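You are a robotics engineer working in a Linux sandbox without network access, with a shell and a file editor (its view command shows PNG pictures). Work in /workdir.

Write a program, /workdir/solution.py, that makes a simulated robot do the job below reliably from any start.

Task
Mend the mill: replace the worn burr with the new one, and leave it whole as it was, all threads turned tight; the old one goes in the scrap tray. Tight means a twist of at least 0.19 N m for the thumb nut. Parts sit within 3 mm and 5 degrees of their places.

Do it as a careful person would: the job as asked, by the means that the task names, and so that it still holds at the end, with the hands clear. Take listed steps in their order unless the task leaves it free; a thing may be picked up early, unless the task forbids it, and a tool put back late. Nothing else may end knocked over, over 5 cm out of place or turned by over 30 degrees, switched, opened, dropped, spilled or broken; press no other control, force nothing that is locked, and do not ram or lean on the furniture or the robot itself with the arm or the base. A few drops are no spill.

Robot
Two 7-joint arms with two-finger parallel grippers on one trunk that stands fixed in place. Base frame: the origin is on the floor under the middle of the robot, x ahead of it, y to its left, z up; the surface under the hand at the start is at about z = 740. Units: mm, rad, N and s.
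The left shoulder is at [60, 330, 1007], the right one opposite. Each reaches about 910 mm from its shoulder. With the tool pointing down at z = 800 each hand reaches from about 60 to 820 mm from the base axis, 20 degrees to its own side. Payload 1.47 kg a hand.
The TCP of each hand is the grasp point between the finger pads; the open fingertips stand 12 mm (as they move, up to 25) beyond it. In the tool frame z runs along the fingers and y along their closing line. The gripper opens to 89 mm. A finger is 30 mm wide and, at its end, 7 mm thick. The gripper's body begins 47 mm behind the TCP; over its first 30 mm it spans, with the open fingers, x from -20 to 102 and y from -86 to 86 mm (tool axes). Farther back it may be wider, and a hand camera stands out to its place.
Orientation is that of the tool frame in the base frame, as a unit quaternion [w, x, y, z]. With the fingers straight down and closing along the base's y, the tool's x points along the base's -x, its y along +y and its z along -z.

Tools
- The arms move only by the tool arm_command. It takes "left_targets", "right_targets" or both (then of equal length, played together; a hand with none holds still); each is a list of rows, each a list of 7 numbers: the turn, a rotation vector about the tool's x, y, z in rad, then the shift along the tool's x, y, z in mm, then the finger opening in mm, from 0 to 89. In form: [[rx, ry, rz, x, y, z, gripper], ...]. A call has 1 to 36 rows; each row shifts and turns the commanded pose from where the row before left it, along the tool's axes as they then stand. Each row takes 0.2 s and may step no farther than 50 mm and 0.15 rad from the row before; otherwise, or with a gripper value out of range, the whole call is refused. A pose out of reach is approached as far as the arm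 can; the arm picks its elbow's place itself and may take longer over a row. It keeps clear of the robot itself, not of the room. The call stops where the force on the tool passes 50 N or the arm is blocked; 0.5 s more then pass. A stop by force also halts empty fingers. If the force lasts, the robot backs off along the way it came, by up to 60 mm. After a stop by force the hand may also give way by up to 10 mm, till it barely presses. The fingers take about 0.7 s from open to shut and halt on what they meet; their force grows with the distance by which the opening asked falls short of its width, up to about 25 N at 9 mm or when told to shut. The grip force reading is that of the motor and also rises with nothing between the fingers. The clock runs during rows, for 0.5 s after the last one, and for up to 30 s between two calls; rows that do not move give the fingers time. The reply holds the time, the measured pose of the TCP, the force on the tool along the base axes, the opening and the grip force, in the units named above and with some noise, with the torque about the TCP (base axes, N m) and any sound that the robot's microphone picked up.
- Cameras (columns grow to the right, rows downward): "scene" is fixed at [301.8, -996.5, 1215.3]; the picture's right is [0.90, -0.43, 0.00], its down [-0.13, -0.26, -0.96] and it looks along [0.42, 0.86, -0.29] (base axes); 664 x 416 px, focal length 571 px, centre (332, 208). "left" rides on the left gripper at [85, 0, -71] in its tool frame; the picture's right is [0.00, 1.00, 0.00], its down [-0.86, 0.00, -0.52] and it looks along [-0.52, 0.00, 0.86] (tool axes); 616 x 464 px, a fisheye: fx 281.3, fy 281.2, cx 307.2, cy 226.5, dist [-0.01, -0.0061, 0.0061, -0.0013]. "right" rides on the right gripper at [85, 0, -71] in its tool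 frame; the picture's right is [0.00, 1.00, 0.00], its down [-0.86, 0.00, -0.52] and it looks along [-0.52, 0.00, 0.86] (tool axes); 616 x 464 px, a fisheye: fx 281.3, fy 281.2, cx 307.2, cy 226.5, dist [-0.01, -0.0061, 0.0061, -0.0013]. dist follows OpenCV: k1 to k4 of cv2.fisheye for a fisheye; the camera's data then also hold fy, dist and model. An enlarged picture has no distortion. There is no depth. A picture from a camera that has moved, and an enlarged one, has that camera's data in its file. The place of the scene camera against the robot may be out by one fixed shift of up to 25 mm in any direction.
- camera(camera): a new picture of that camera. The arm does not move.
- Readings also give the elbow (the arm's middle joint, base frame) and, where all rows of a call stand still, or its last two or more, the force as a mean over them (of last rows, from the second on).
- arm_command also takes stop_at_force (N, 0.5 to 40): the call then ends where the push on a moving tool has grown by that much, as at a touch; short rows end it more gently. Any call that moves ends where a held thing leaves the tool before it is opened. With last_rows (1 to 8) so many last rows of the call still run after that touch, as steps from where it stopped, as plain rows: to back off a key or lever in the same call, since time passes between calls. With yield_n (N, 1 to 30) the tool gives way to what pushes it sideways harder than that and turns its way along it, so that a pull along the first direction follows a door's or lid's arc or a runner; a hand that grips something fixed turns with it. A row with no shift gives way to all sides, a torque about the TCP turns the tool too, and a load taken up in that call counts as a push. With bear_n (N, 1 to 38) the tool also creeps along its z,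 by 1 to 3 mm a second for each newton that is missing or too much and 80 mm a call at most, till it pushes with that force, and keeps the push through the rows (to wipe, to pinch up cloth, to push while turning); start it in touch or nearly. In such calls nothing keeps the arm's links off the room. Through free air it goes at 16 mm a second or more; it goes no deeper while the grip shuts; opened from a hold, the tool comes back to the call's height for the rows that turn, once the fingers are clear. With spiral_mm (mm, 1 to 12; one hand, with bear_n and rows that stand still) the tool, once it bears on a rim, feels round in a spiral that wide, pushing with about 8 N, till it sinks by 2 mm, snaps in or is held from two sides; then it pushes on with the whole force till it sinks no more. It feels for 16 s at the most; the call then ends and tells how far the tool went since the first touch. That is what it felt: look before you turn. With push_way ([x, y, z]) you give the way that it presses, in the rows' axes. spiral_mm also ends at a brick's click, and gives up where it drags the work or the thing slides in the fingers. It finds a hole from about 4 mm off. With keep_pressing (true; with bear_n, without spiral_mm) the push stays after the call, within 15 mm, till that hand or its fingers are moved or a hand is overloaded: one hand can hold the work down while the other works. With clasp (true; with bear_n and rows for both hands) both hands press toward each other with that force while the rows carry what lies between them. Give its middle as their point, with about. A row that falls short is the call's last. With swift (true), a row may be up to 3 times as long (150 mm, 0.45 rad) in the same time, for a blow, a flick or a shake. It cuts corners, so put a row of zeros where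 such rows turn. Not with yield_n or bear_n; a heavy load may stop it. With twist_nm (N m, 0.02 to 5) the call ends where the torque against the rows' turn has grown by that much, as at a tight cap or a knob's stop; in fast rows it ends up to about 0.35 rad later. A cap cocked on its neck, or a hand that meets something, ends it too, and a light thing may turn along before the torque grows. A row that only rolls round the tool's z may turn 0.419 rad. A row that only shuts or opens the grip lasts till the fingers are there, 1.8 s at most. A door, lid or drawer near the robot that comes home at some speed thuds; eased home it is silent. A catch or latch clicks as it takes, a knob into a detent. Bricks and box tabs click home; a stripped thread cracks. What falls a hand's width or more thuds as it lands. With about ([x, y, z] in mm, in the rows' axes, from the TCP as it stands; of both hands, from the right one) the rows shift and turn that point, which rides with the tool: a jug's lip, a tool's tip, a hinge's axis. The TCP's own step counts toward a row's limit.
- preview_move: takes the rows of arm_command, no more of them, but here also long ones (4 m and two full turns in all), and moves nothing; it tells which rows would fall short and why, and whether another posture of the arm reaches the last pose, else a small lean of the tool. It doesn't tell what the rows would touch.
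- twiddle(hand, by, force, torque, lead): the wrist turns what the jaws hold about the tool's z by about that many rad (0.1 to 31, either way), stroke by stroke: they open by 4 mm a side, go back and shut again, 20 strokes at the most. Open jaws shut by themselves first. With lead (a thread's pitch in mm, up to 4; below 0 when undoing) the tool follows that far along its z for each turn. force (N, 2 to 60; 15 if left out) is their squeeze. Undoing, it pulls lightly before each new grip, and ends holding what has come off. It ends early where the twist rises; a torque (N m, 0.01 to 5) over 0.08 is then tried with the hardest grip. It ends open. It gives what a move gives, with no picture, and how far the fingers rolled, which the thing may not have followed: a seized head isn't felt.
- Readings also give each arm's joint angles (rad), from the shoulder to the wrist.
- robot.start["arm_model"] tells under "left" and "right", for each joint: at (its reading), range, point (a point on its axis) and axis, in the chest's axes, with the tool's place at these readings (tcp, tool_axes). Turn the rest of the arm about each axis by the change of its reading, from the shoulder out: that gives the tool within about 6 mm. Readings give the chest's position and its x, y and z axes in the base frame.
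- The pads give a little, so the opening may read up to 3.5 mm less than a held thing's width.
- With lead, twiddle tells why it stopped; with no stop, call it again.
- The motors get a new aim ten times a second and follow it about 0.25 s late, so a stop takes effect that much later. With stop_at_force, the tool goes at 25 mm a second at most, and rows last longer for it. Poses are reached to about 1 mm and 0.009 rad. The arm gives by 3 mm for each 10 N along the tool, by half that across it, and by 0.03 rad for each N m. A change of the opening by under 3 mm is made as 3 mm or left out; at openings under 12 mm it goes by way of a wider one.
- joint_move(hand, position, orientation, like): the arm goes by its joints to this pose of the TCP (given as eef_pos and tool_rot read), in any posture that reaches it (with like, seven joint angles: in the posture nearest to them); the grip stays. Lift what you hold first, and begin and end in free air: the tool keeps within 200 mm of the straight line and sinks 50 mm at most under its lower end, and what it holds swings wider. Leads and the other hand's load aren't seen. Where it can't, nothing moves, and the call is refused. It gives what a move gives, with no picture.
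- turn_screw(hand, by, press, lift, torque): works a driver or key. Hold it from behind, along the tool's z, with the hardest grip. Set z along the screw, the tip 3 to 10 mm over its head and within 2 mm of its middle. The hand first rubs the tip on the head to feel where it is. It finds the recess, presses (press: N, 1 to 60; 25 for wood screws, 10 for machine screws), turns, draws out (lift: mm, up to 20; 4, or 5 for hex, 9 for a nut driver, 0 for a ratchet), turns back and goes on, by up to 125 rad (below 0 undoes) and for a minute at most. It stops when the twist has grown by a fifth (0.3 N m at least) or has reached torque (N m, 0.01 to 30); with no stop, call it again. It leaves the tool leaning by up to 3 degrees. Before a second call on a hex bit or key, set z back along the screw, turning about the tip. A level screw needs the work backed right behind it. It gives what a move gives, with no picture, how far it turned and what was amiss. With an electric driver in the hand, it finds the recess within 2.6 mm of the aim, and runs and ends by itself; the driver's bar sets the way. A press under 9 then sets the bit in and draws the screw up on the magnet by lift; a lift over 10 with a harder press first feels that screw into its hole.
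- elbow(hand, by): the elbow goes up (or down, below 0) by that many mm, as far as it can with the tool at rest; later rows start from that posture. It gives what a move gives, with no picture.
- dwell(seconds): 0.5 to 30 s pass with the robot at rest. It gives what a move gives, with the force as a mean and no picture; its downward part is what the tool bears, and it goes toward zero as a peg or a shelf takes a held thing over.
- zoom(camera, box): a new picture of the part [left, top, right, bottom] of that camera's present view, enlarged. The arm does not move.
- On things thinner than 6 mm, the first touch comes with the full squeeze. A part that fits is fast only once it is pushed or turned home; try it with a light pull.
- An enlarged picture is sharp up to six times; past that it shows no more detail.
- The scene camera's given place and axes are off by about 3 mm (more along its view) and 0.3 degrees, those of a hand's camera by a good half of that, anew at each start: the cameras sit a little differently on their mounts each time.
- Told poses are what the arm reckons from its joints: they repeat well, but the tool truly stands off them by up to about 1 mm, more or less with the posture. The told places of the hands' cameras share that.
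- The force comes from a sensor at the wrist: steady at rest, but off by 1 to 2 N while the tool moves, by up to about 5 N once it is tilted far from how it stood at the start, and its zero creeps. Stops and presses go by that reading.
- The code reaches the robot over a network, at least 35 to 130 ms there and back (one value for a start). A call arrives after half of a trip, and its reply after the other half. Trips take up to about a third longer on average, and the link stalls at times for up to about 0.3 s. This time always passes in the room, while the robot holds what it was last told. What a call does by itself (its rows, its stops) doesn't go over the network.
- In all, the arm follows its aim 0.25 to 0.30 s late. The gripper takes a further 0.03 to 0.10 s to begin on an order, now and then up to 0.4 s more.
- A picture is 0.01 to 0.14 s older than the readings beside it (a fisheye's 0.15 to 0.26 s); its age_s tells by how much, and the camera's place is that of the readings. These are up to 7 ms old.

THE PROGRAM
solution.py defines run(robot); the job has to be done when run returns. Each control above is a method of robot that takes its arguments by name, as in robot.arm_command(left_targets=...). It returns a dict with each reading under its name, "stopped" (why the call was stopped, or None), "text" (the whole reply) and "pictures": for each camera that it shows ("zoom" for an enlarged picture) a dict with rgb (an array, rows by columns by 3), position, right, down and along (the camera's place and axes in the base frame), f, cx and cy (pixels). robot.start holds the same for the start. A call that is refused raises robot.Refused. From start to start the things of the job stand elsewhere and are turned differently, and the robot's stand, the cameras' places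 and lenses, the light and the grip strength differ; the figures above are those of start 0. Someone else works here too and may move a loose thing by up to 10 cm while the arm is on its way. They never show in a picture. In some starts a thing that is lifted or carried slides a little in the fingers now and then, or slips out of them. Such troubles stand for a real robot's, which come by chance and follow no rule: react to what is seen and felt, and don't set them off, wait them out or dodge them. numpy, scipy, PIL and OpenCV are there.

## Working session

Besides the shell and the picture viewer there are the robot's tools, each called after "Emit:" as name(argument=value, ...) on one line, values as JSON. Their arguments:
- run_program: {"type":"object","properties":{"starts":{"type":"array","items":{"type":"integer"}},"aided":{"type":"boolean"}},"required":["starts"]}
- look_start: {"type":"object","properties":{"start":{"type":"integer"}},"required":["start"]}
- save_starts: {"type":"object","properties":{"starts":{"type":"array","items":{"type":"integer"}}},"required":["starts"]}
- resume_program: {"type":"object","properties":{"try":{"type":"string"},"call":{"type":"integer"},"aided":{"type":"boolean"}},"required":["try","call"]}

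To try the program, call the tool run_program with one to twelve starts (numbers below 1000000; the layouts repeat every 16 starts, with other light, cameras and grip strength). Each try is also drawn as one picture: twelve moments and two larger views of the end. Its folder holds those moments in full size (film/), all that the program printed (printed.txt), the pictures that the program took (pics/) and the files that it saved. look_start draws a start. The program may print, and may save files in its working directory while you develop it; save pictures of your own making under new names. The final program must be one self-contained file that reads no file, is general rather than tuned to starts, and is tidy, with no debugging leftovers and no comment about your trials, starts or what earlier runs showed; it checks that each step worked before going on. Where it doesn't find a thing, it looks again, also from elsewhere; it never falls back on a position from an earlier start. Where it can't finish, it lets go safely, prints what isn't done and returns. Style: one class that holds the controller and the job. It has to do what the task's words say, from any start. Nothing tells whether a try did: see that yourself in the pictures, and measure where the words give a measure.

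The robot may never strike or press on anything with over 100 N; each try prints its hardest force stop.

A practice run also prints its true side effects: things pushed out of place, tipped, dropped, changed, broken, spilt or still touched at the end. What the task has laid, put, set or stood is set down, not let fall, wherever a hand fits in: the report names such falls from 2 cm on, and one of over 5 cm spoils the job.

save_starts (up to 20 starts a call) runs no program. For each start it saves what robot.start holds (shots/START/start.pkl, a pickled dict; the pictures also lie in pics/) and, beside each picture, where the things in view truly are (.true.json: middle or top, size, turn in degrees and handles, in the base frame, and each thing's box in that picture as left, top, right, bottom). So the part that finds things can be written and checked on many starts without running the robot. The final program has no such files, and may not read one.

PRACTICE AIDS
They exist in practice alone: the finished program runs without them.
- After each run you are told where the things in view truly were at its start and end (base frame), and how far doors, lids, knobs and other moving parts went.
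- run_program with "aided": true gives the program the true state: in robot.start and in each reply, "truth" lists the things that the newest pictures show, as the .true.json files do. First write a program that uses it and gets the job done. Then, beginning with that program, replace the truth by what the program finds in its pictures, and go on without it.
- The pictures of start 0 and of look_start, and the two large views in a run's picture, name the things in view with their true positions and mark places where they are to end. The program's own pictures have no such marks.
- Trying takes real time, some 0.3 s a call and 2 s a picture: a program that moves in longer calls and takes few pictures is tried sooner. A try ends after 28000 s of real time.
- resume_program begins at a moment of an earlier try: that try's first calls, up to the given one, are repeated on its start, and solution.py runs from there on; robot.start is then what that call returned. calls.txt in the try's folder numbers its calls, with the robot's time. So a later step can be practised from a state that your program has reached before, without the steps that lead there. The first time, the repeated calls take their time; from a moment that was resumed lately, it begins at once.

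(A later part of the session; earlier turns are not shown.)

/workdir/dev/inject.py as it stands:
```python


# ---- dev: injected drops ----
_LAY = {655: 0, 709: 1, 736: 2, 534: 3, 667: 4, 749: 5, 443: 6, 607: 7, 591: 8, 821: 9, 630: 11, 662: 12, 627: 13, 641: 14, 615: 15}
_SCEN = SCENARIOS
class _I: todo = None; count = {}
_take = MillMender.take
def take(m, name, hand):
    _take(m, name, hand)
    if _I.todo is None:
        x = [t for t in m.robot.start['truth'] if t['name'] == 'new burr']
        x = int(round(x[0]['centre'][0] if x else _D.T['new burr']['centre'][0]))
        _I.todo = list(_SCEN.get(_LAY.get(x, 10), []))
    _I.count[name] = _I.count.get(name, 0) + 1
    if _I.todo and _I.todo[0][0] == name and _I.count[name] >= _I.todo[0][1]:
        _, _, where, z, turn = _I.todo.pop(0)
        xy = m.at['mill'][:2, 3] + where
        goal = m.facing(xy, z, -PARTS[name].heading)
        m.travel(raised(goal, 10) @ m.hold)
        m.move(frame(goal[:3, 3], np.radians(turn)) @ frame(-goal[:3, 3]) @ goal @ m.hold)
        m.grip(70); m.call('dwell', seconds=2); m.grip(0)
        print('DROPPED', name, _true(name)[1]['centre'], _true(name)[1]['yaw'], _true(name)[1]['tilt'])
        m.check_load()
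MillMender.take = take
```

```bash
cd /workdir && cat src/job.py
```

```text
class MillMender:
    """Controls both arms and does the job. The right hand works on the mill, the left one serves the scrap tray."""

    def __init__(self, robot):
        self.robot, self.reply, self.rested = robot, robot.start, False
        self.aim = {hand: self.pose(hand) for hand in SIDE}
        self.opening = dict.fromkeys(SIDE, 89.0)
        self.mount = {hand: inverse(self.aim[hand]) @ camera_frame(robot.start['pictures'][hand]) for hand in SIDE}
        self.lens = dict.fromkeys(SIDE, np.eye(4))
        self.table_tint = {}
        self.bare = np.zeros(GRID.shape[:2], bool)
        self.at = {}            # the pose of each known thing
        self.hand = 'right'     # the hand at work
        self.part = None        # the part that it takes or holds
        self.load = None        # the name of what it holds
        self.hold = None        # its pose in the load's frame
        self.upset = False      # whether the part in question may have fallen
        self.missed = []        # the grips that did not get to it
        self.doubted = []       # the places at which a closer look did not show it
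        self.handed = 0         # how often the other hand has brought it nearer

    # Moving

    def call(self, control, **arguments):
        self.reply = getattr(self.robot, control)(**arguments)
        self.rested = control == 'dwell'

    def pose(self, hand=None):
        hand = hand or self.hand
        turn = Rotation.from_quat(np.roll(self.reply[hand + '_tool_rot'], -1))
        return frame(self.reply[hand + '_eef_pos'], turn.as_rotvec())

    def targets(self, hand, steps):
        return {hand + '_targets': [np.round([*turn_of(step), *step[:3, 3], self.opening[hand]], 6).tolist()
                                    for step in steps]}

    def reaches(self, hand, tool):
        """Puts a hand to work and asks the robot whether it can come to a pose from above."""
        self.use(hand)
        *way, above = straight_way(hand, self.aim[hand], at_height(tool, max(ABOVE_MILL, tool[2, 3])), 30)
        preview = self.robot.preview_move(**self.targets(hand, steps_along([*way[::3], above, tool])))
        return 'fall short' not in preview['text']

    def follow(self, steps, **options):
        """Moves the hand by steps given in its own axes; tells whether it got through them unstopped."""
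        hand = self.hand
        for first in range(0, len(steps), 36):
            self.call('arm_command', **self.targets(hand, steps[first:first + 36]), **options)
            if self.reply['stopped'] or 'out of reach' in self.reply['text'] or 'bear_n' in options:
                self.aim[hand] = self.pose()
                return False
        for step in steps:
            self.aim[hand] = self.aim[hand] @ step
        return True

    def move(self, target, step=30, **options):
        way = straight_way(self.hand, self.aim[self.hand], target, step)
        free = self.follow(steps_along(way), **options)
        if self.reply['stopped'] and 'stop_at_force' in options:
            reached = self.pose()
            self.aim[self.hand] = min(straight_way(self.hand, way[0], target, 0.3),
                                      key=lambda pose: norm((pose - reached)[:3, 3]))
        return free

    def grip(self, opening):
        self.opening[self.hand] = opening
        self.follow([np.eye(4)])

    def roll(self, angle, opening, sink=0.0, **options):
        """Sets the opening, sinks a little and rolls round the tool's axis, clockwise for an angle above 0."""
        count = int(abs(angle) / 0.41) + 1
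        self.opening[self.hand] = opening
        return self.follow([np.eye(4), frame((0, 0, sink))] + [frame(turn=(0, 0, angle / count))] * count, **options)

    def trim(self):
        """Draws the reckoned aim part of the way to the reading, which scatters round the true one."""
        off = inverse(self.aim[self.hand]) @ self.pose()
        share = 0.4 if norm(off[:3, 3]) < 3 else 1
        self.aim[self.hand] = self.aim[self.hand] @ frame(off[:3, 3] * share, turn_of(off) * share)

    def travel(self, target, opening=None):
        """Goes up as far as the things on the way demand, across, and down to the target."""
        self.trim()
        hand, start, posts = self.hand, self.aim[self.hand], self.posts()
        opening = self.opening[hand] if opening is None else opening
        balls = hand_shape(max(opening, self.reply[hand + '_opening']))
        if self.load:
            balls = np.vstack([balls, placed(inverse(self.hold), part_shape(self.part))])
        height = TABLE
        for pose in straight_way(hand, start, target, 15):
            beside, above = distances(placed(pose, balls), np.vstack([posts, (0, 0, TABLE + 10, np.inf)]))
            height = max(height, pose[2, 3] + 12 - above[beside < 25].min())
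        legs = [(at_height(target, max(height, target[2, 3])), {})]
        if start[2, 3] < height - 1:
            legs.insert(0, (at_height(start, height), {}))
        if target[2, 3] < height:
            legs.append((target, dict(step=5, stop_at_force=8)))
        for pose, options in legs:
            if not self.move(pose, **options):
                self.check_load()
                raise LookupError(f'the {hand} hand was stopped on its way')
            self.trim()
        off = inverse(target) @ self.pose()
        if norm(off[:3, 3]) > 6 or norm(turn_of(off)) > 0.08:
            raise LookupError(f'the {hand} hand fell short of its aim')
        if opening != self.opening[hand]:
            self.grip(opening)
        self.check_load()

    def home(self):
        return standing((520, SIDE[self.hand] * 400), LOOKOUT + 20, SIDE[self.hand] * np.pi / 2) @ DOWN

    def unfold(self):
        """Takes the hand home by its joints, elbow up and wrist in the middle of its range."""
        hand, home = self.hand, self.home()
        if self.pose()[2, 3] < LOOKOUT:
            self.move(at_height(self.aim[hand], LOOKOUT + 20))
        like = [-SIDE[hand] * bearing(hand, home), 0.3, 0, 1.5, 0, 1.2, SIDE[hand] * twist_of(hand, home)]
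        orientation = np.roll(Rotation.from_matrix(home[:3, :3]).as_quat(), 1)
        for _ in range(2):
            try:
                self.call('joint_move', hand=hand, position=home[:3, 3].tolist(), orientation=orientation.tolist(),
                          like=[float(angle) for angle in like])
                break
            except self.robot.Refused:
                self.move(home)
                self.call('elbow', hand=hand, by=300)
        self.aim[hand] = self.pose()

    def use(self, hand):
        """Sends the hand at work home before the other one takes over, and unfolds an arm that has wound up."""
        if hand != self.hand:
            self.travel(self.home())
            self.hand = hand
        joints = self.reply[hand + '_joint angles']
        if abs(joints[2]) > 1.2 or joints[3] < 0.42 or joints[5] < 0:
            self.unfold()

    # Seeing

    def look(self, centre=None, size=0.0):
        """A view from the hand's camera: the whole of it, or enlarged to this size (mm) round a point."""
        hand = self.hand
        if not self.rested:
            self.call('dwell', seconds=0.5)
        if centre is None:
            picture = self.robot.camera(camera=hand)['pictures'][hand]
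        else:
            camera = dict(self.robot.start['pictures'][hand], pose=self.pose() @ self.mount[hand])
            half = np.clip(camera['f'] * size / norm(centre - camera['pose'][:3, 3]), 52, 200)
            middle = np.clip(project(camera, centre), half, np.array(camera['rgb'].shape[1::-1]) - half)
            box = [int(edge) for edge in (*middle - half, *middle + half)]
            picture = self.robot.zoom(camera=hand, box=box)['pictures']['zoom']
        return dict(picture, pose=camera_frame(picture) @ self.lens[hand], tool=self.pose(),
                    opening=self.reply[hand + '_opening'], table=self.table_tint.get(hand))

    def map_table(self):
        """Gives the whole view and notes where the table shows bare; the first look also gives its colour."""
        view = self.look()
        if view['table'] is None:
            pixels = project(view, GRID[20:-10, 20:-20])
            lit = sample(view['rgb'], pixels).max(-1) > 60
            view['table'] = self.table_tint[self.hand] = np.median(sample(tints(view['rgb']), pixels)[lit], 0)
        self.bare |= largest_region(bare_cells(view), 11)
        return view

    def posts(self, without=(), strange=False):
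        """The known things as posts (x, y, top, radius); with strange, also all else that isn't bare table."""
        known = {name: [(*carried(pose, (x, 0, top)), radius) for x, radius, top in PARTS[name].posts]
                 for name, pose in self.at.items()}
        posts = [post for name in known if name not in (self.load, *without) for post in known[name]]
        if strange:
            cells = GRID[::4, ::4][~self.bare[::4, ::4]]
            cells = np.column_stack([cells[:, :2], np.full((len(cells), 2), (LOOKOUT, 0))])
            posts += list(cells[distances(cells, np.vstack(list(known.values())))[0].min(1) > 40])
        return np.reshape(posts, (-1, 4))

    def could_lie(self, name, place):
        """Whether a place is in the tray or on the open table, within reach and not taken by another thing."""
        posts, xy, radius = self.posts(without=[name, 'scrap tray']), place[:2, 3], PARTS[name].posts[0][1]
        taken = (norm(posts[:, :2] - xy, axis=1) < 0.72 * (posts[:, 3] + radius)) & (posts[:, 2] < TABLE + 80)
        open_table = (self.bare & (norm(GRID[..., :2] - xy, axis=-1) < 50)).sum() > 50
        reached = min(norm(from_shoulder(hand, place)[:2]) for hand in SIDE) < 880
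        doubts = sum(apart(place, other) < 20 for other in self.doubted)
        return reached and doubts < 2 and not taken.any() and (open_table or self.in_tray(place))

    def find(self, name, guess, span=8):
        """The pose of a part that rests within span of a guess, or None. One that is upset may lie anyhow."""
        part = PARTS[name]
        anyhow = self.upset and part.rests and not on_mill(guess)
        view = self.look(level_axes(part, guess)[:3, 3] - (0, 0, part.pinch[2] * 0.3 * (not tipped(guess))),
                         span + part.extent + (30 if anyhow else 5))
        pose, score = fit_at_rest(view, part, guess, span)
        if anyhow:
            others = [fit_at_rest(view, part, other, 30) for other in resting_poses(part, carried(guess, part.heart))]
            pose, score = fit_at_rest(view, part, best([(pose, score), *others])[0], 3)
        if on_mill(guess):
            return pose if score > 0.4 else None
        likely = name == 'mill' or self.could_lie(name, pose)
        return pose if score > (0.75 if not likely else 0.4 if lying(pose) else 0.52) else None

    def find_tray(self):
        view = self.look()
        red = sample(likeness(view, RED), project(view, GRID + (0, 0, 20))) > 0.5
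        middle, sides, _ = cv2.minAreaRect(np.float32(GRID[largest_region(red, 1)][:, :2]))
        return standing(middle, TABLE + 4) if min(sides) > 50 else None

    def find_around(self, name, guess):
        """The pose of a thing that stands upright within a hand's length of a guess, or None."""
        if name == 'scrap tray':
            return self.find_tray()
        part = PARTS[name]
        view = self.look(carried(guess, (0, 0, part.pinch[2] * 0.7)), 135 + part.extent)
        pose, score = fit_at_rest(view, part, guess, 130)
        return self.find(name, pose) if score > (0.2 if self.upset else 0.35) else None

    def look_over(self, place, hand):
        """Takes this hand, or else the other, high over a place; tells whether one could go there."""
        options = [(one, standing(place[:2, 3], LOOKOUT, SIDE[one] * np.pi / 2) @ DOWN) for one in SIDE]
        for one, tool in sorted(options, key=lambda option: strain(*option) + 1000 * (option[0] != hand)):
            if self.reaches(one, tool := within_reach(one, tool)):
                self.travel(tool, 89 if self.upset else None)
                return True
        return False

    def locate(self, name, near, hand):
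        """Looks for a thing from above: near a pose, over whatever might be it, and over the whole table."""
        part, yaw = PARTS[name], yaw_of(near)
        tiles = [standing((x, y), TABLE, yaw) for x in (450, 650, 850) for y in range(-500, 501, 200)]
        guesses = sorted(tiles, key=lambda tile: apart(tile, near) + 300 * (tile[1, 3] * SIDE[hand] < -150))
        guesses, sighted = [standing(near[:2, 3], TABLE, yaw), *guesses], []
        while guesses:
            guess = guesses.pop(0)
            if not self.look_over(guess, hand):
                continue
            view = self.map_table()
            place = self.find_around(name, guess)
            self.upset |= place is None and name in self.at
            points = [near[:3, 3], *small_things(view, part.colour, self.bare)] if self.upset and part.rests else []
            spots = [standing(point, TABLE, yaw) for point in points]
            for spot in sorted(spots, key=lambda spot: -apart(spot, near)):
                if place is not None or not self.could_lie(name, spot):
                    continue
                if apart(spot, guess) < 60:
                    place = self.find(name, spot @ frame(np.multiply(part.heart, (-1, -1, 0))))
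                elif all(apart(spot, other) > 40 for other in sighted):
                    guesses.insert(0, spot)
                    sighted.append(spot)
            if place is not None:
                self.at[name] = place
                return place
        raise RuntimeError(f'the {name} is nowhere to be seen')

    def measure_mill(self):
        """Views the mill from several sides and solves for its axis and for the true seat of the hand's camera."""
        mill, rough, marks, low = PARTS['mill'], self.at['mill'], [], ABOVE_MILL + 30
        for z, twist in ((LOOKOUT, 1.0), (low, 1.8), (low, 0), (low, -1.8), (LOOKOUT, -1.8)):
            self.move(within_reach(self.hand, self.over_mill(z, twist)))
            view = self.look(carried(rough, mill.pinch), 0.45 * (z - TABLE - 75))
            pose, score = fit_part(view, mill, rough, (8, 8, 8, 0, 0, 0))
            pairs = outline(mill, pose, view)
            pixels, normals = traced(view, carried(pose, pairs))
            found, weight = nearest_edges(edge_field(view, 1.0), pixels, normals, 2.5)
            weight = weight / np.hypot(1, ((pixels - found) * normals).sum(1) / 0.7)
            marks += [(view, pairs[0], found, normals * weight[:, None])] * int(score > 0.5)
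        if len(marks) < 4:
            raise RuntimeError('the mill could not be measured')

        def misses(guess):
            lens, place = frame(guess[:3], guess[3:6] / 1000), standing(guess[6:], TABLE, yaw_of(rough))
            return np.concatenate([guess[:3] / 2, guess[3:6] / 3] + [
                ((project(dict(view, pose=view['pose'] @ lens), carried(place, points)) - found) * normals).sum(1)
< truncated lines 275-354 >
            hold, poses = inverse(place) @ tool, [tool, tool @ BACK]
            clear = min(room(pose, fingers, posts) for pose in poses)
            if taker == hand == 'right' and not tipped(place):
                poses.append(at_height(self.seat_for(name, hold), ABOVE_MILL) @ hold)
            return (max(strain(taker, pose) for pose in poses) + 10 * max(0, overreach(taker, raised(tool, 100)))
                    + 2 * max(0, 20 - clear) + 100 * max(0, 4 - clear) + 200 * 4 ** self.handed * (taker != hand)
                    + 10 * abs(wrapped(heading_of(tool) - SIDE[taker] * part.heading))
                    + 60 * abs(lean_of(hold)) + 300 * abs(overlean(hold))
                    + 300 * sum(norm((inverse(tool) @ other - np.eye(4)) * (1, 1, 1, 0.02)) < 0.6
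                                for who, other in self.missed if who == taker))

        options = sorted(product([hand] if on_mill(place) else SIDE, grips(part, place)), key=cost)
        return next((option for option in options[:30] if self.reaches(*option)), options[0])

    def approach(self, name, hand, close_in):
        """Brings the open fingers just short of a part, or in round it; gives the grip, and notes one that fails."""
        self.part = part = to_hold(name, self.at[name])
        taker, tool = self.plan_grip(name, hand)
        self.use(taker)
        try:
            if not close_in or norm(turn_of(inverse(tool) @ self.pose())) > 0.3:
                self.travel(tool @ BACK, part.gap)
            if close_in:
                self.opening[taker] = part.snug
                if not (self.move(tool @ BACK) and self.move(tool, 5, stop_at_force=6)):
                    raise LookupError(f'the fingers touched something on their way to the {name}')
        except LookupError:
            self.missed.append((taker, tool))
            raise
        return tool

    def take(self, name, hand):
        """Picks a part off the mill or the table, with this hand if it can, and lifts it clear."""
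        place = self.at[name]
        self.approach(name, hand, close_in=False)
        seen = self.find(name, place, 12)
        if seen is None:
            self.at[name] = standing(place[:2, 3], TABLE, yaw_of(place))
            self.doubted.append(place)
            raise LookupError(f'the {name} is not where it was')
        if on_mill(seen) and name != 'hopper':
            height = seen[2, 3] if abs((seen - place)[2, 3]) > 4 else place[2, 3]
            seen = standing(self.at['mill'][:2, 3], height, yaw_of(seen))
        self.at[name] = seen
        tool = self.approach(name, hand, close_in=True)
        if name == 'thumb nut' and on_mill(seen):
            self.unscrew()
        self.grip(0)
        self.load, self.hold = name, inverse(seen) @ tool
        self.check_load()
        self.lift()

    def lift(self):
        """Draws the load straight up, off the spindle or a little off the table."""
        place = self.load_pose()
        rise = ABOVE_MILL - place[2, 3] if apart(place, self.at['mill']) < 10 else 15
        free = self.move(raised(self.aim[self.hand], rise), 5, stop_at_force=25)
        self.check_load()
        if not free:
            raise LookupError(f'the {self.load} did not lift freely')

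    def line_up(self, goal, clear):
        """Brings the load this far above its goal and corrects for its seat in the fingers, if that shows."""
        lean = lean_of(self.hold)
        self.travel(raised(self.nearest_to(goal), clear) @ self.hold)
        shown = self.inspect_hold()
        if abs(wrapped(lean_of(self.hold) - lean)) > 0.4:
            raise LookupError(f'the {self.load} has swung round in the fingers')
        self.move(raised(self.nearest_to(goal), clear) @ self.hold, 10)
        return shown

    def lower(self, goal, force):
        """Lowers the load straight down till it touches; gives the height that is then left to its goal."""
        lowest = (self.nearest_to(goal) @ self.hold)[2, 3]
        self.move(at_height(self.aim[self.hand], lowest - 4), 4, stop_at_force=force)
        self.check_load()
        return self.pose()[2, 3] - lowest

    def release(self, goal):
        """Opens, backs off along the fingers and gives the pose in which the part is then seen."""
        name, self.load = self.load, None
        self.at[name] = goal
        self.grip(self.part.gap)
        self.move(self.aim[self.hand] @ BACK, 12)
        seen = self.find(name, goal)
        if seen is None:
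            raise LookupError(f'the {name} is not where it was put')
        self.at[name] = seen
        if tipped(seen):
            raise LookupError(f'the {name} does not stand upright yet')
        return seen

    def set_down(self, goal, clear):
        self.line_up(goal, clear)
        if self.lower(goal, 3) > 12:
            self.bare &= norm((GRID - goal[:3, 3])[..., :2], axis=-1) > 40
            raise LookupError(f'something is in the way under the {self.load}')
        return self.release(goal)

    def recover(self):
        """Leaves the hand empty and in free air after a step has gone wrong."""
        self.upset = True
        for _ in range(3):
            try:
                self.check_load()
                if self.load:
                    self.lift()
                    self.use(self.hand)
                    self.park()
            except LookupError as trouble:
                print(f'Setting down: {trouble}.')
        if self.load:
            self.move(at_height(self.aim[self.hand], TABLE + 10), 5, stop_at_force=4)
            self.at[self.load], self.load = standing(self.load_pose()[:2, 3], TABLE), None
        if self.opening[self.hand] == 0:
            self.grip(min(89, self.reply[self.hand + '_opening'] + 20))
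        if self.pose()[2, 3] < ABOVE_MILL + 30:
            self.move(self.aim[self.hand] @ BACK, 5, stop_at_force=10)

    # The job

    def park(self):
        """Stands the load on a free spot near the mill, which both hands reach if the other one needs it next."""
        name, hand, part = self.load, self.hand, self.part
        hands = list(SIDE) if name == 'worn burr' or hand == 'left' else [hand]
        posts, fingers, body = self.posts(strange=True), hand_shape(part.gap), part_shape(part)
        leaning = abs(lean_of(self.hold)) > 0.4

        def distance(goal):
            far = [norm(from_shoulder(other, goal)[:2]) for other in hands]
            return apart(goal, self.at['mill']) + 10 * max(0, max(far) - 620) + 10 * max(0, 400 - min(far))

        def cost(goal):
            place = self.nearest_to(goal)
            return (distance(goal) + max(strain(hand, place @ self.hold @ step) for step in (np.eye(4), BACK))
                    + 10 * max(0, (130 if leaning else 70) - room(place, body, posts))
                    + 30 * max(0, 25 - room(place @ self.hold, fingers, posts)))

        def headings(cell):
            """A leaning hand leans across its arm, which keeps the wrist bent."""
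            across_arm = bearing(hand, frame(cell)) + np.array([-1, 1]) * np.pi / 2
            return across_arm if leaning else [SIDE[hand] * part.heading]

        cells = GRID[::5, ::5][self.bare[::5, ::5]]
        goals = [self.facing(cell, TABLE, heading) for cell in cells for heading in headings(cell)]
        goals = sorted(sorted(goals, key=distance)[:500], key=cost)[:30]
        reached = (goal for goal in goals if self.reaches(hand, self.nearest_to(goal) @ self.hold))
        self.set_down(next(reached, goals[0]), 25)

    def scrap(self):
        """Stands the load in the middle of the tray."""
        for _ in range(4):
            goal = self.facing(self.at['scrap tray'][:2, 3], TABLE + 4, SIDE[self.hand] * np.pi / 2)
            self.travel(raised(goal, 60) @ self.hold)
            tray = self.find_tray()
            if tray is None:
                raise LookupError('the scrap tray is not where it was')
            self.at['scrap tray'] = tray
            if apart(tray, goal) < 15:
                break
        seen, tray = self.set_down(goal, 60), self.find_tray()
        if tray is not None:
            self.at['scrap tray'] = tray
        if not self.in_tray(seen):
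            raise LookupError('the worn burr is not in the tray')

    def fit(self):
        """Lowers the load over the spindle on to its seat. Where it catches, it is lifted and then felt in."""
        name, seat = self.load, self.seat_for(self.load, self.hold)
        goal = raised(seat, THREAD_START * (name == 'thumb nut'))
        if not self.line_up(goal, ABOVE_MILL - goal[2, 3]):
            raise LookupError(f'the {name} does not show clearly in the fingers')
        left = self.lower(goal, 5)
        for feel in (False, True, False, True):
            if left < 1.6:
                break
            if feel:
                self.follow([np.eye(4)] * 3, bear_n=8, spiral_mm=3, push_way=(-self.pose()[2, :3]).tolist())
            else:
                self.trim()
                self.move(raised(goal, left + 6) @ self.hold, 3)
            left = self.lower(goal, 5)
        if left > 2.5:
            raise LookupError(f'the {name} stays {left:.0f} mm above its seat')
        if name == 'thumb nut':
            self.screw_on()
            self.tighten()
        off = inverse(seat) @ self.release(seat)
        if norm(off[:3, 3]) > 2.7 or name == 'crank' and abs(yaw_of(off)) > 0.05:
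            raise LookupError(f'the {name} is not on its seat')

    def unscrew(self):
        """Turns the nut off stroke by stroke, till it follows a light pull."""
        lead = PITCH * STROKE / np.pi
        needed = (THREAD_START + (self.seat('thumb nut') - self.at['thumb nut'])[2, 3]) / lead
        for stroke in range(1, 20):
            self.roll(-2 * STROKE, 0, -0.7 * lead)
            here = self.aim[self.hand]
            if stroke >= needed:
                if self.move(raised(here, 8), 1.2, stop_at_force=9):
                    return
                self.move(here)
            self.roll(2 * STROKE, 36, -0.3 * lead * (stroke < needed))
            if stroke >= needed:
                self.move(raised(self.aim[self.hand], -0.7 * lead))
        raise RuntimeError('the thumb nut does not come off')

    def screw_on(self):
        """Starts the nut about its own axis, then runs it down stroke by stroke till the twist rises."""
        lead, upright = PITCH * STROKE / np.pi, grip_on(PARTS['thumb nut'])
        lowest = (self.seat('thumb nut') @ upright)[2, 3]
        turn = inverse(self.hold) @ frame((0, 0, -0.14 * PITCH / (2 * np.pi)), (0, 0, -0.14)) @ self.hold
        self.follow([turn] * int((twist_of(self.hand, self.aim[self.hand]) + STROKE) / 0.14), twist_nm=0.15)
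        self.hold = upright
        for stroke in range(1, 16):
            self.roll(-2 * STROKE, 36)
            self.trim()
            self.move(self.over_mill(lowest + max(0, THREAD_START - stroke * lead) + 0.5, STROKE))
            if not self.roll(2 * STROKE, 0, 0.5, twist_nm=0.15):
                return
            self.check_load()
        raise LookupError('the thumb nut does not take the thread')

    def tighten(self):
        """Turns the nut on slowly, reading the twist, till that is well past what is asked."""
        start = self.over_mill((self.seat('thumb nut') @ self.hold)[2, 3], 1.0)
        for _ in range(5):
            self.grip(36)
            self.move(start)
            self.trim()
            self.move(start)
            zero, peak = self.reply[self.hand + '_wrist_torque'][2], 0.0
            self.grip(0)
            for _ in range(20):
                self.follow([frame(turn=(0, 0, 0.03))] * 2 + [np.eye(4)] * 2)
                twist = self.reply[self.hand + '_wrist_torque'][2] - zero
                peak = max(peak, twist)
                if twist >= 0.28 or peak >= 0.23 and twist < peak - 0.03:
                    return
        raise RuntimeError('the thumb nut does not get tight')

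    def survey(self):
        """Finds the tray, the mill and the new burr before anything is taken apart."""
        for self.hand in SIDE:
            self.unfold()
            self.map_table()
        self.locate('scrap tray', standing((520, 330), TABLE), 'left')
        self.locate('mill', standing((600, -50), TABLE), 'right')
        self.measure_mill()
        self.at.update({name: self.seat(name) for name in STACK})
        self.locate('new burr', frame((0, -150, 0)) @ self.at['mill'], 'right')

    def shift(self, name, put):
        """Takes a part and puts it somewhere; starts over when it slips, is moved or doesn't fit.

        A part that has fallen over, or beyond the reach of the hand that needs it, is first stood on a free spot.
        """
        hand = 'left' if put == self.scrap else 'right'
        self.upset, self.missed, self.doubted, self.handed = False, [], [], 0
        for _ in range(15):
            try:
                if put == self.scrap and self.upset:
                    self.locate('scrap tray', self.at['scrap tray'], hand)
                if not on_mill(self.at[name]):
                    self.locate(name, self.at[name], hand)
                if put == self.scrap and self.in_tray(self.at[name]):
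                    return
                self.take(name, hand)
                step = put if self.hand == hand and abs(lean_of(self.hold)) < 0.6 else self.park
                step()
                if step == put:
                    return
                self.handed += self.hand != hand
            except LookupError as trouble:
                print(f'Trying again: {trouble}.')
                self.recover()
        raise RuntimeError(f'the {name} could not be moved')

    def mend(self):
        off = [(f'take off the {name}', name, self.park) for name in STACK[::-1]]
        on = [(f'fit the {name}', name, self.fit) for name in ('new burr', *STACK[1:])]
        steps = off + [('put the worn burr in the scrap tray', 'worn burr', self.scrap)] + on
        try:
            self.survey()
            for _ in range(2):
                while steps:
                    self.shift(*steps[0][1:])
                    steps.pop(0)
                if abs(wrapped(self.crank_yaw(self.at['mill']) - yaw_of(self.at['mill']))) < 0.07:
                    break
                steps = off[:2] + on[-2:]
            else:
                raise RuntimeError('the crank does not point as it did')
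            print('The mill is mended.')
        except (LookupError, RuntimeError, self.robot.Refused) as trouble:
            print(f'Stopped: {trouble}. Not done: {", ".join(step[0] for step in steps) or "the last check"}.')
        self.withdraw()

    def withdraw(self):
        """Lets go of what is still held and takes the hand clear."""
        try:
            self.recover()
            self.travel(self.home())
        except (LookupError, RuntimeError, self.robot.Refused) as trouble:
            print(f'Not home: {trouble}.')


def run(robot):
    MillMender(robot).mend()
```

View /workdir/pics/s1.png

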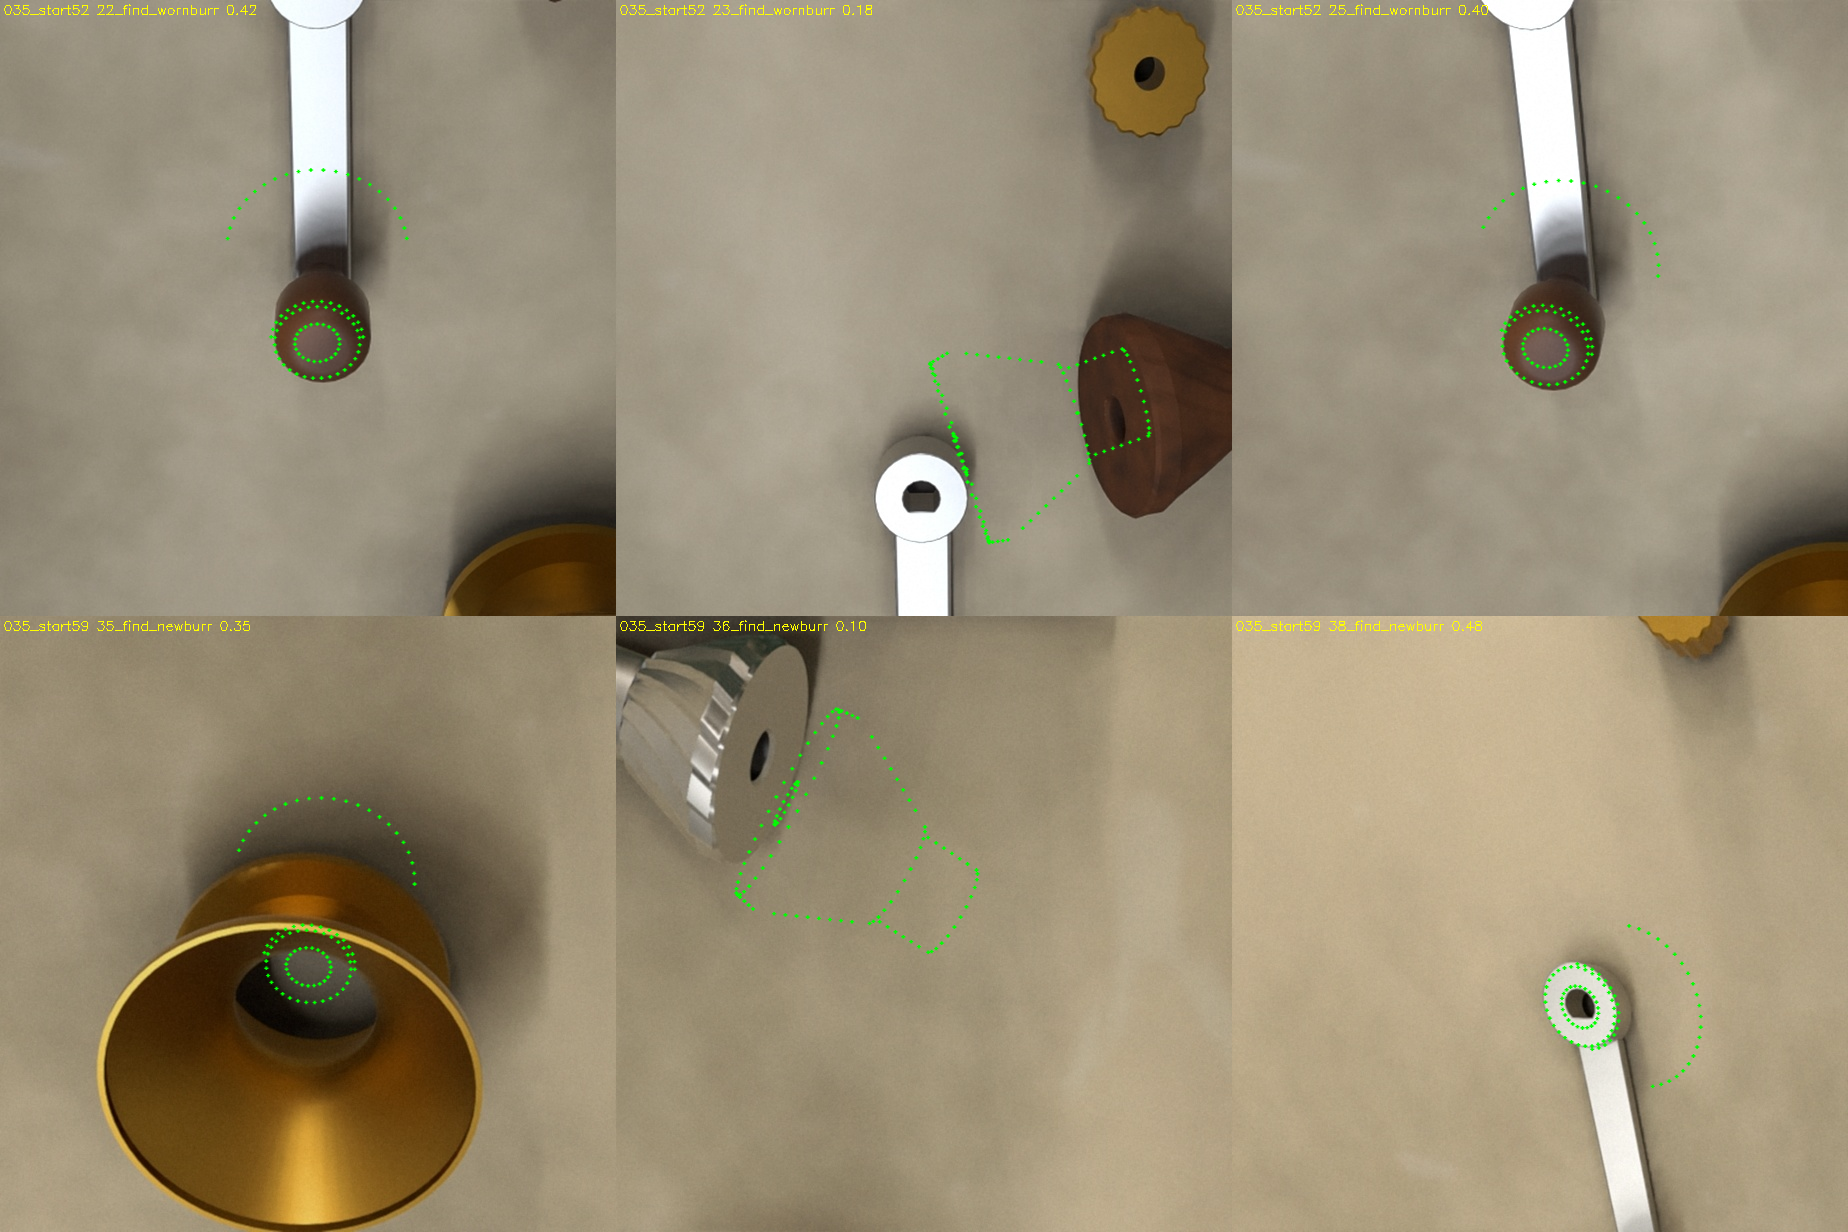

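```bash
cd /workdir && sed -n 270,362p src/job.py
```

```text
        def misses(guess):
            lens, place = frame(guess[:3], guess[3:6] / 1000), standing(guess[6:], TABLE, yaw_of(rough))
            return np.concatenate([guess[:3] / 2, guess[3:6] / 3] + [
                ((project(dict(view, pose=view['pose'] @ lens), carried(place, points)) - found) * normals).sum(1)
                for view, points, found, normals in marks])

        solved = least_squares(misses, [0] * 6 + list(rough[:2, 3])).x
        self.lens[self.hand] = frame(solved[:3], solved[3:6] / 1000)
        self.at['mill'] = standing(solved[6:], TABLE, self.crank_yaw(standing(solved[6:], TABLE)))

    def crank_yaw(self, mill):
        """Where the crank points on the mill."""
        for twist in (1.0, -1.0, 0.0):
            self.travel(within_reach(self.hand, self.over_mill(LOOKOUT, twist)))
            arm = self.find('crank arm', raised(mill, PARTS['crank'].seat))
            if arm is not None:
                return yaw_of(arm)
        raise RuntimeError('the crank is not to be seen on the mill')

    def over_mill(self, z, twist):
        mill = self.at['mill']
        return standing(mill[:2, 3], z, bearing(self.hand, mill) + np.pi + twist) @ DOWN

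    def seat(self, name):
        """The pose of a part on the mill. The crank points as the mill's x does."""
        return raised(self.at['mill'], PARTS[name].seat)

    def seat_for(self, name, hold):
        """The pose on the mill for a part that is held so. A round one is turned to suit the hand."""
        seat, part = self.seat(name), PARTS[name]
        return seat if part.lines else standing(seat[:2, 3], seat[2, 3], -part.heading - heading_of(hold))

    def in_tray(self, place):
        return apart(place, self.at['scrap tray']) < 55

    # Holding

    def load_pose(self):
        return self.pose() @ inverse(self.hold)

    def check_load(self):
        """Raises if the opening shows that the load has left the fingers, and notes where to look for it."""
        name = self.load
        if name and not self.part.width[0] < self.reply[self.hand + '_opening'] < self.part.width[1]:
            place, self.load = self.load_pose(), None
            threaded = apart(place, self.at['mill']) < 10
            self.at[name] = standing(place[:2, 3], self.seat(name)[2, 3] if threaded else TABLE, yaw_of(place))
            raise LookupError(f'the {name} is not in the fingers')

    def inspect_hold(self):
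        """Measures how the load sits in the fingers, also if it has swung round; tells whether it showed clearly."""
        part, guess, tool = self.part, self.load_pose(), self.pose()
        pads = carried(tool, (0, 0, part.depth))
        axes = standing(pads, pads[2], heading_of(tool))
        view = self.look(carried(guess, skin(part)).mean(0) * 0.5 + pads * 0.5, 25 + min(part.extent, 46))
        span = (*part.slack, min(part.spin, 0.3))
        pose, score = fit_part(view, part, guess, span, axes)
        if score < 0.55:
            swung = [axes @ frame(turn=(0, swing, 0)) @ inverse(axes) @ guess for swing in np.arange(-1.5, 1.6, 0.3)]
            pose, score = best([(pose, score + 0.05)] + [fit_part(view, part, one, span, axes) for one in swung])
        self.check_load()
        if score > 0.5:
            self.hold = inverse(pose) @ tool
        return score > 0.5

    def facing(self, xy, z, heading):
        """The pose in which the load stands at a point with the hand at this heading."""
        return standing(xy, z, heading - heading_of(self.hold))

    def nearest_to(self, goal):
        """The goal of the load, tilted as little as the hand's lean allows."""
        axes = standing(goal[:2, 3], goal[2, 3], heading_of(goal @ self.hold))
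        tilted = axes @ frame(turn=(0, -overlean(self.hold), 0)) @ inverse(axes) @ goal
        return resting(self.part, tilted, goal[2, 3])

    def plan_grip(self, name, hand):
        """The hand and its pose that take a part with room all round, and with the reach to lift and seat it."""
        part, place, fingers = self.part, self.at[name], hand_shape(self.part.snug)
        posts = self.posts(without=list(PARTS) if on_mill(place) else [name], strange=not on_mill(place))
        if name == 'thumb nut' and on_mill(place):
            return hand, standing(place[:2, 3], place[2, 3], heading_of(self.over_mill(0, -STROKE))) @ grip_on(part)

        def cost(option):
            taker, tool = option
            hold, poses = inverse(place) @ tool, [tool, tool @ BACK]
            clear = min(room(pose, fingers, posts) for pose in poses)
            if taker == hand == 'right' and not tipped(place):
                poses.append(at_height(self.seat_for(name, hold), ABOVE_MILL) @ hold)
            return (max(strain(taker, pose) for pose in poses) + 10 * max(0, overreach(taker, raised(tool, 100)))
                    + 2 * max(0, 20 - clear) + 100 * max(0, 4 - clear) + 200 * 4 ** self.handed * (taker != hand)
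                    + 10 * abs(wrapped(heading_of(tool) - SIDE[taker] * part.heading))
                    + 60 * abs(lean_of(hold)) + 300 * abs(overlean(hold))
```

```bash
cd /workdir && cat dev/hook.py; cat dev/res.py; cat mk.sh mki.sh; ls runs | tail -15; ls runs/035_start59 | head -30
```

```text
# ---- dev hook ----
import pickle as _pk, sys as _sys, traceback as _tb
np.set_printoptions(precision=1, suppress=True, linewidth=220)
_TN = {'crank': 'mill crank', 'crank arm': 'mill crank', 'hopper': 'brass hopper', 'scrap tray': 'scrap'}
class _D: T = {}; k = 0; m = None; rel = None; n = 0
import builtins as _b
_f = open('log.txt', 'w')
def print(*a):
    _b.print(*a, file=_f, flush=True)
    if not str(a[0]).strip()[:1].isdigit() or (len(a) > 1 and a[1] in ('MOVED',)): _b.print(*[str(x)[:200] for x in a])
def _t(): return '%6.1f' % _D.m.reply['clock']
def _true(name):
    t = _D.T.get(_TN.get(name, name))
    if t is None: return None
    if 'centre' not in t: return np.array(t['top']), t
    c = np.array([*t['centre'][:2], t['foot_top_z'][0]]); a = np.radians(t['yaw'])
    if name.startswith('crank'): c[:2] -= 43 * np.array([np.cos(a), np.sin(a)])
    return c, t
def _vs(name, pose):
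    r = _true(name)
    if r is not None and (r[1].get('tilt') or 0) > 15:
        return ' cerr %s tilt %s' % (carried(pose, {'crank': (43, 0, 19), 'thumb nut': (0, 0, 8.5), 'hopper': (0, 0, 30)}.get(name, (0, 0, 23))) - r[1]['centre'], r[1]['tilt'])
    return '' if r is None else ' err %s yaw %s tilt %s' % (pose[:3, 3] - r[0], r[1]['yaw'], r[1].get('tilt'))
def _state(m):
    d, h = m.reply, m.hand
    return '%s p %s ln %.0f tw %.2f F %s T %s o %.1f q %s' % (h[0], np.array(d[h + '_eef_pos']), np.degrees(lean_of(m.pose())), twist_of(h, m.pose()), np.array(d[h + '_force']), d[h + '_wrist_torque'][2], d[h + '_opening'], np.array(d[h + '_joint angles']))
def _note(m, d):
    for t in d.get('truth', []):
        o = _D.T.get(t['name']); c = np.array(t.get('centre', t.get('top')))
        if o and _TN.get(m.load, m.load) != t['name'] and t['name'] != 'corner post' and norm(c - o.get('centre', o.get('top'))) > 9:
            print(_t(), 'MOVED', t['name'], o.get('centre', o.get('top')), '->', c, t['yaw'], t.get('tilt'))
        _D.T[t['name']] = t
    if m.load and _TN.get(m.load, m.load) in _D.T:
        t = _D.T[_TN.get(m.load, m.load)]; rel = carried(inverse(m.pose()), t['centre'])
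        if _D.rel is not None and m.opening[m.hand] == 0 and (norm(rel - _D.rel[0]) > 3.5 or abs(t['tilt'] - _D.rel[1]) > 8): print(_t(), 'SLID', m.load, _D.rel[0], rel, 'tilt', t['tilt'], t['centre'], _state(m)); _D.rel = None
        if _D.rel is None: _D.rel = (rel, t['tilt'])
    else: _D.rel = None
_call = MillMender.call
def call(m, control, **a):
    _D.m = m; _flush(); _call(m, control, **a); d = m.reply; _note(m, d); _D.n += 1
    for l in d['text'].split('\n'):
        if 'heard' in l or 'out of reach' in l or 'short' in l or 'spiral' in l or 'first touch' in l: print(_t(), 'TEXT', l[:260])
    if d['stopped'] and 'as much as was asked' not in d['stopped'] and 'amount asked' not in d['stopped']: print(_t(), 'STOP', d['stopped'][:130], _state(m))
MillMender.call = call
_fit = fit_part
class _Q: view = None; fits = []
def _flush():
    if not _Q.fits: return
    who, name, pose, span, p, s, view, T = _Q.fits[-1] if _Q.fits[-1][0] != 'inspect_hold' else max(_Q.fits, key=lambda f: f[5])
    d = inverse(pose) @ p; _D.k += 1; tl = lambda q: np.degrees(np.arccos(np.clip(q[2, 2], -1, 1)))
    alt = ''
    if len(_Q.fits) > 1:
        by = {}
        for f in _Q.fits: k = int(round(tl(f[2]) / 10) * 10); by[k] = max(by.get(k, -1), f[5])
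        alt = ' alt ' + ' '.join('%d:%.2f' % kv for kv in sorted(by.items()))
    print(_t(), '   %02d %s %s span %d score %.2f at %s tilt %.0f d %s %s%s%s' % (_D.k, who, name, span[0], s, p[:3, 3], tl(p), d[:3, 3], np.degrees(turn_of(d)), _vs(name, p), alt))
    _pk.dump(dict(view, rgb=cv2.imencode('.jpg', view['rgb'], [1, 95])[1], truth=T, name=name, guess=_Q.fits[0][2], span=span, found=p, score=s), open('%02d_%s_%s.pkl' % (_D.k, who, name.replace(' ', '')), 'wb'))
    _Q.fits = []
def fit_part(view, part, pose, span, axes=None):
    p, s = _fit(view, part, pose, span, axes); name = ([n for n in PARTS if PARTS[n] is part] + ['hopper'])[0]
    f = _sys._getframe(1)
    while f.f_code.co_name in ('fit_at_rest', '<listcomp>'): f = f.f_back
    if view is not _Q.view: _flush()
    _Q.view = view; _Q.fits.append((f.f_code.co_name, name, pose, span, p, s, view, dict(_D.T)))
    return p, s
def _wrap(name, after):
    f = getattr(MillMender, name)
    def g(m, *a, **k):
        r = f(m, *a, **k); _flush(); after(m, r, *a); return r
    setattr(MillMender, name, g)
_wrap('measure_mill', lambda m, r: print(_t(), 'CAL', m.lens['right'][:3, 3], turn_of(m.lens['right']) * 1000, 'mill %.2f %.2f' % tuple(m.at['mill'][:2, 3]), 'yaw %.1f' % np.degrees(yaw_of(m.at['mill']))))
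_wrap('plan_grip', lambda m, r, n, h: print(_t(), 'PLAN', n, r[0], 'heading %.0f lean %.0f twist %.2f rel %.0f' % (np.degrees(heading_of(r[1])), np.degrees(lean_of(r[1])), twist_of(*r), np.degrees(lean_of(inverse(m.at[n]) @ r[1])))))
_wrap('unfold', lambda m, r: print(_t(), 'UNFOLD', _state(m)))
_wrap('take', lambda m, r, n, h: print(_t(), 'TOOK', n, _state(m)))
_wrap('lower', lambda m, r, g, *a: print(_t(), 'LOWER', m.load, g[:3, 3], 'left %.1f' % r, 'stop' if m.reply['stopped'] else 'NOSTOP', _state(m), _vs(m.load, g)))
_wrap('find_tray', lambda m, r: print(_t(), '   tray', None if r is None else (r[:3, 3], _vs('scrap tray', r))))
_wrap('screw_on', lambda m, r: print(_t(), 'ON', _state(m)))
_wrap('tighten', lambda m, r: print(_t(), 'TIGHT', _state(m), m.reply['right_grasp_force']))
def _end(m, r):
    print(_t(), 'END calls', _D.n, {n: (t.get('centre'), t['yaw'], t.get('tilt')) for n, t in _D.T.items() if 'centre' in t})
    cv2.imwrite('bare.png', np.uint8(m.bare[::-1, ::-1]) * 255)
_wrap('mend', _end)
_wrap('could_lie', lambda m, r, n, p: (lambda k: (not r and _sys._getframe(3).f_code.co_name == 'find') and print(_t(), '   could_lie', n, p[:2, 3], r, k))((m.bare & (norm(GRID[..., :2] - p[:2, 3], axis=-1) < 50)).sum()))
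_wrap('reaches', lambda m, r, h, t: r or print(_t(), '   PREVIEW no', h, t[:3, 3], 'lean %.0f' % np.degrees(lean_of(t))))
_rec = MillMender.recover
def recover(m):
    _flush(); print(_t(), 'RECOVER', _state(m)); _rec(m)
MillMender.recover = recover

# ---- dev: resume ----
def run(robot):
    robot.start.setdefault('pictures', {})
    for h in SIDE: robot.start['pictures'][h] = robot.camera(camera=h)['pictures'][h]
    m = MillMender(robot); _D.m = m
    m.lens['right'] = frame(CAL[:3], np.array(CAL[3:6]) / 1000)
    m.at = {n: standing(v[:2], v[2], np.radians(v[3])) for n, v in AT.items()}
    for m.hand in SIDE:
        m.unfold(); m.map_table()
    m.look_over(standing((600, -50), TABLE), 'right'); m.map_table()
    for n, put in STEPS: m.shift(n, getattr(m, put))
    m.withdraw(); _end(m, None)
#!/bin/bash
cd /workdir
if [ "$1" = final ]; then cat src/head.py src/job.py > solution.py; else cat src/head.py src/job.py dev/hook.py > solution.py; fi
python -c "import solution" && wc -l solution.py
#!/bin/bash
cd /workdir; (cat src/head.py src/job.py dev/hook.py; echo "SCENARIOS = $1"; cat dev/inject.py) > solution.py; python -c "import solution" && wc -l solution.py
032_start43
033_start43
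034_start59
035_start43
035_start52
035_start59
035_start62
035_start63
035_start64
035_start65
035_start66
035_start67
035_start68
035_start69
035_start70
01_find_around_mill.pkl
02_find_mill.pkl
03_measure_mill_mill.pkl
04_measure_mill_mill.pkl
05_measure_mill_mill.pkl
06_measure_mill_mill.pkl
07_measure_mill_mill.pkl
08_find_crankarm.pkl
09_find_around_newburr.pkl
100_find_newburr.pkl
101_find_newburr.pkl
102_find_around_newburr.pkl
103_find_newburr.pkl
104_find_around_newburr.pkl
105_find_newburr.pkl
106_find_around_newburr.pkl
107_find_newburr.pkl
108_find_around_newburr.pkl
109_find_newburr.pkl
10_find_newburr.pkl
110_find_around_newburr.pkl
111_find_newburr.pkl
112_find_newburr.pkl
113_find_around_newburr.pkl
114_find_newburr.pkl
115_find_around_newburr.pkl
116_find_newburr.pkl
117_find_around_newburr.pkl
118_find_newburr.pkl
119_find_newburr.pkl
```

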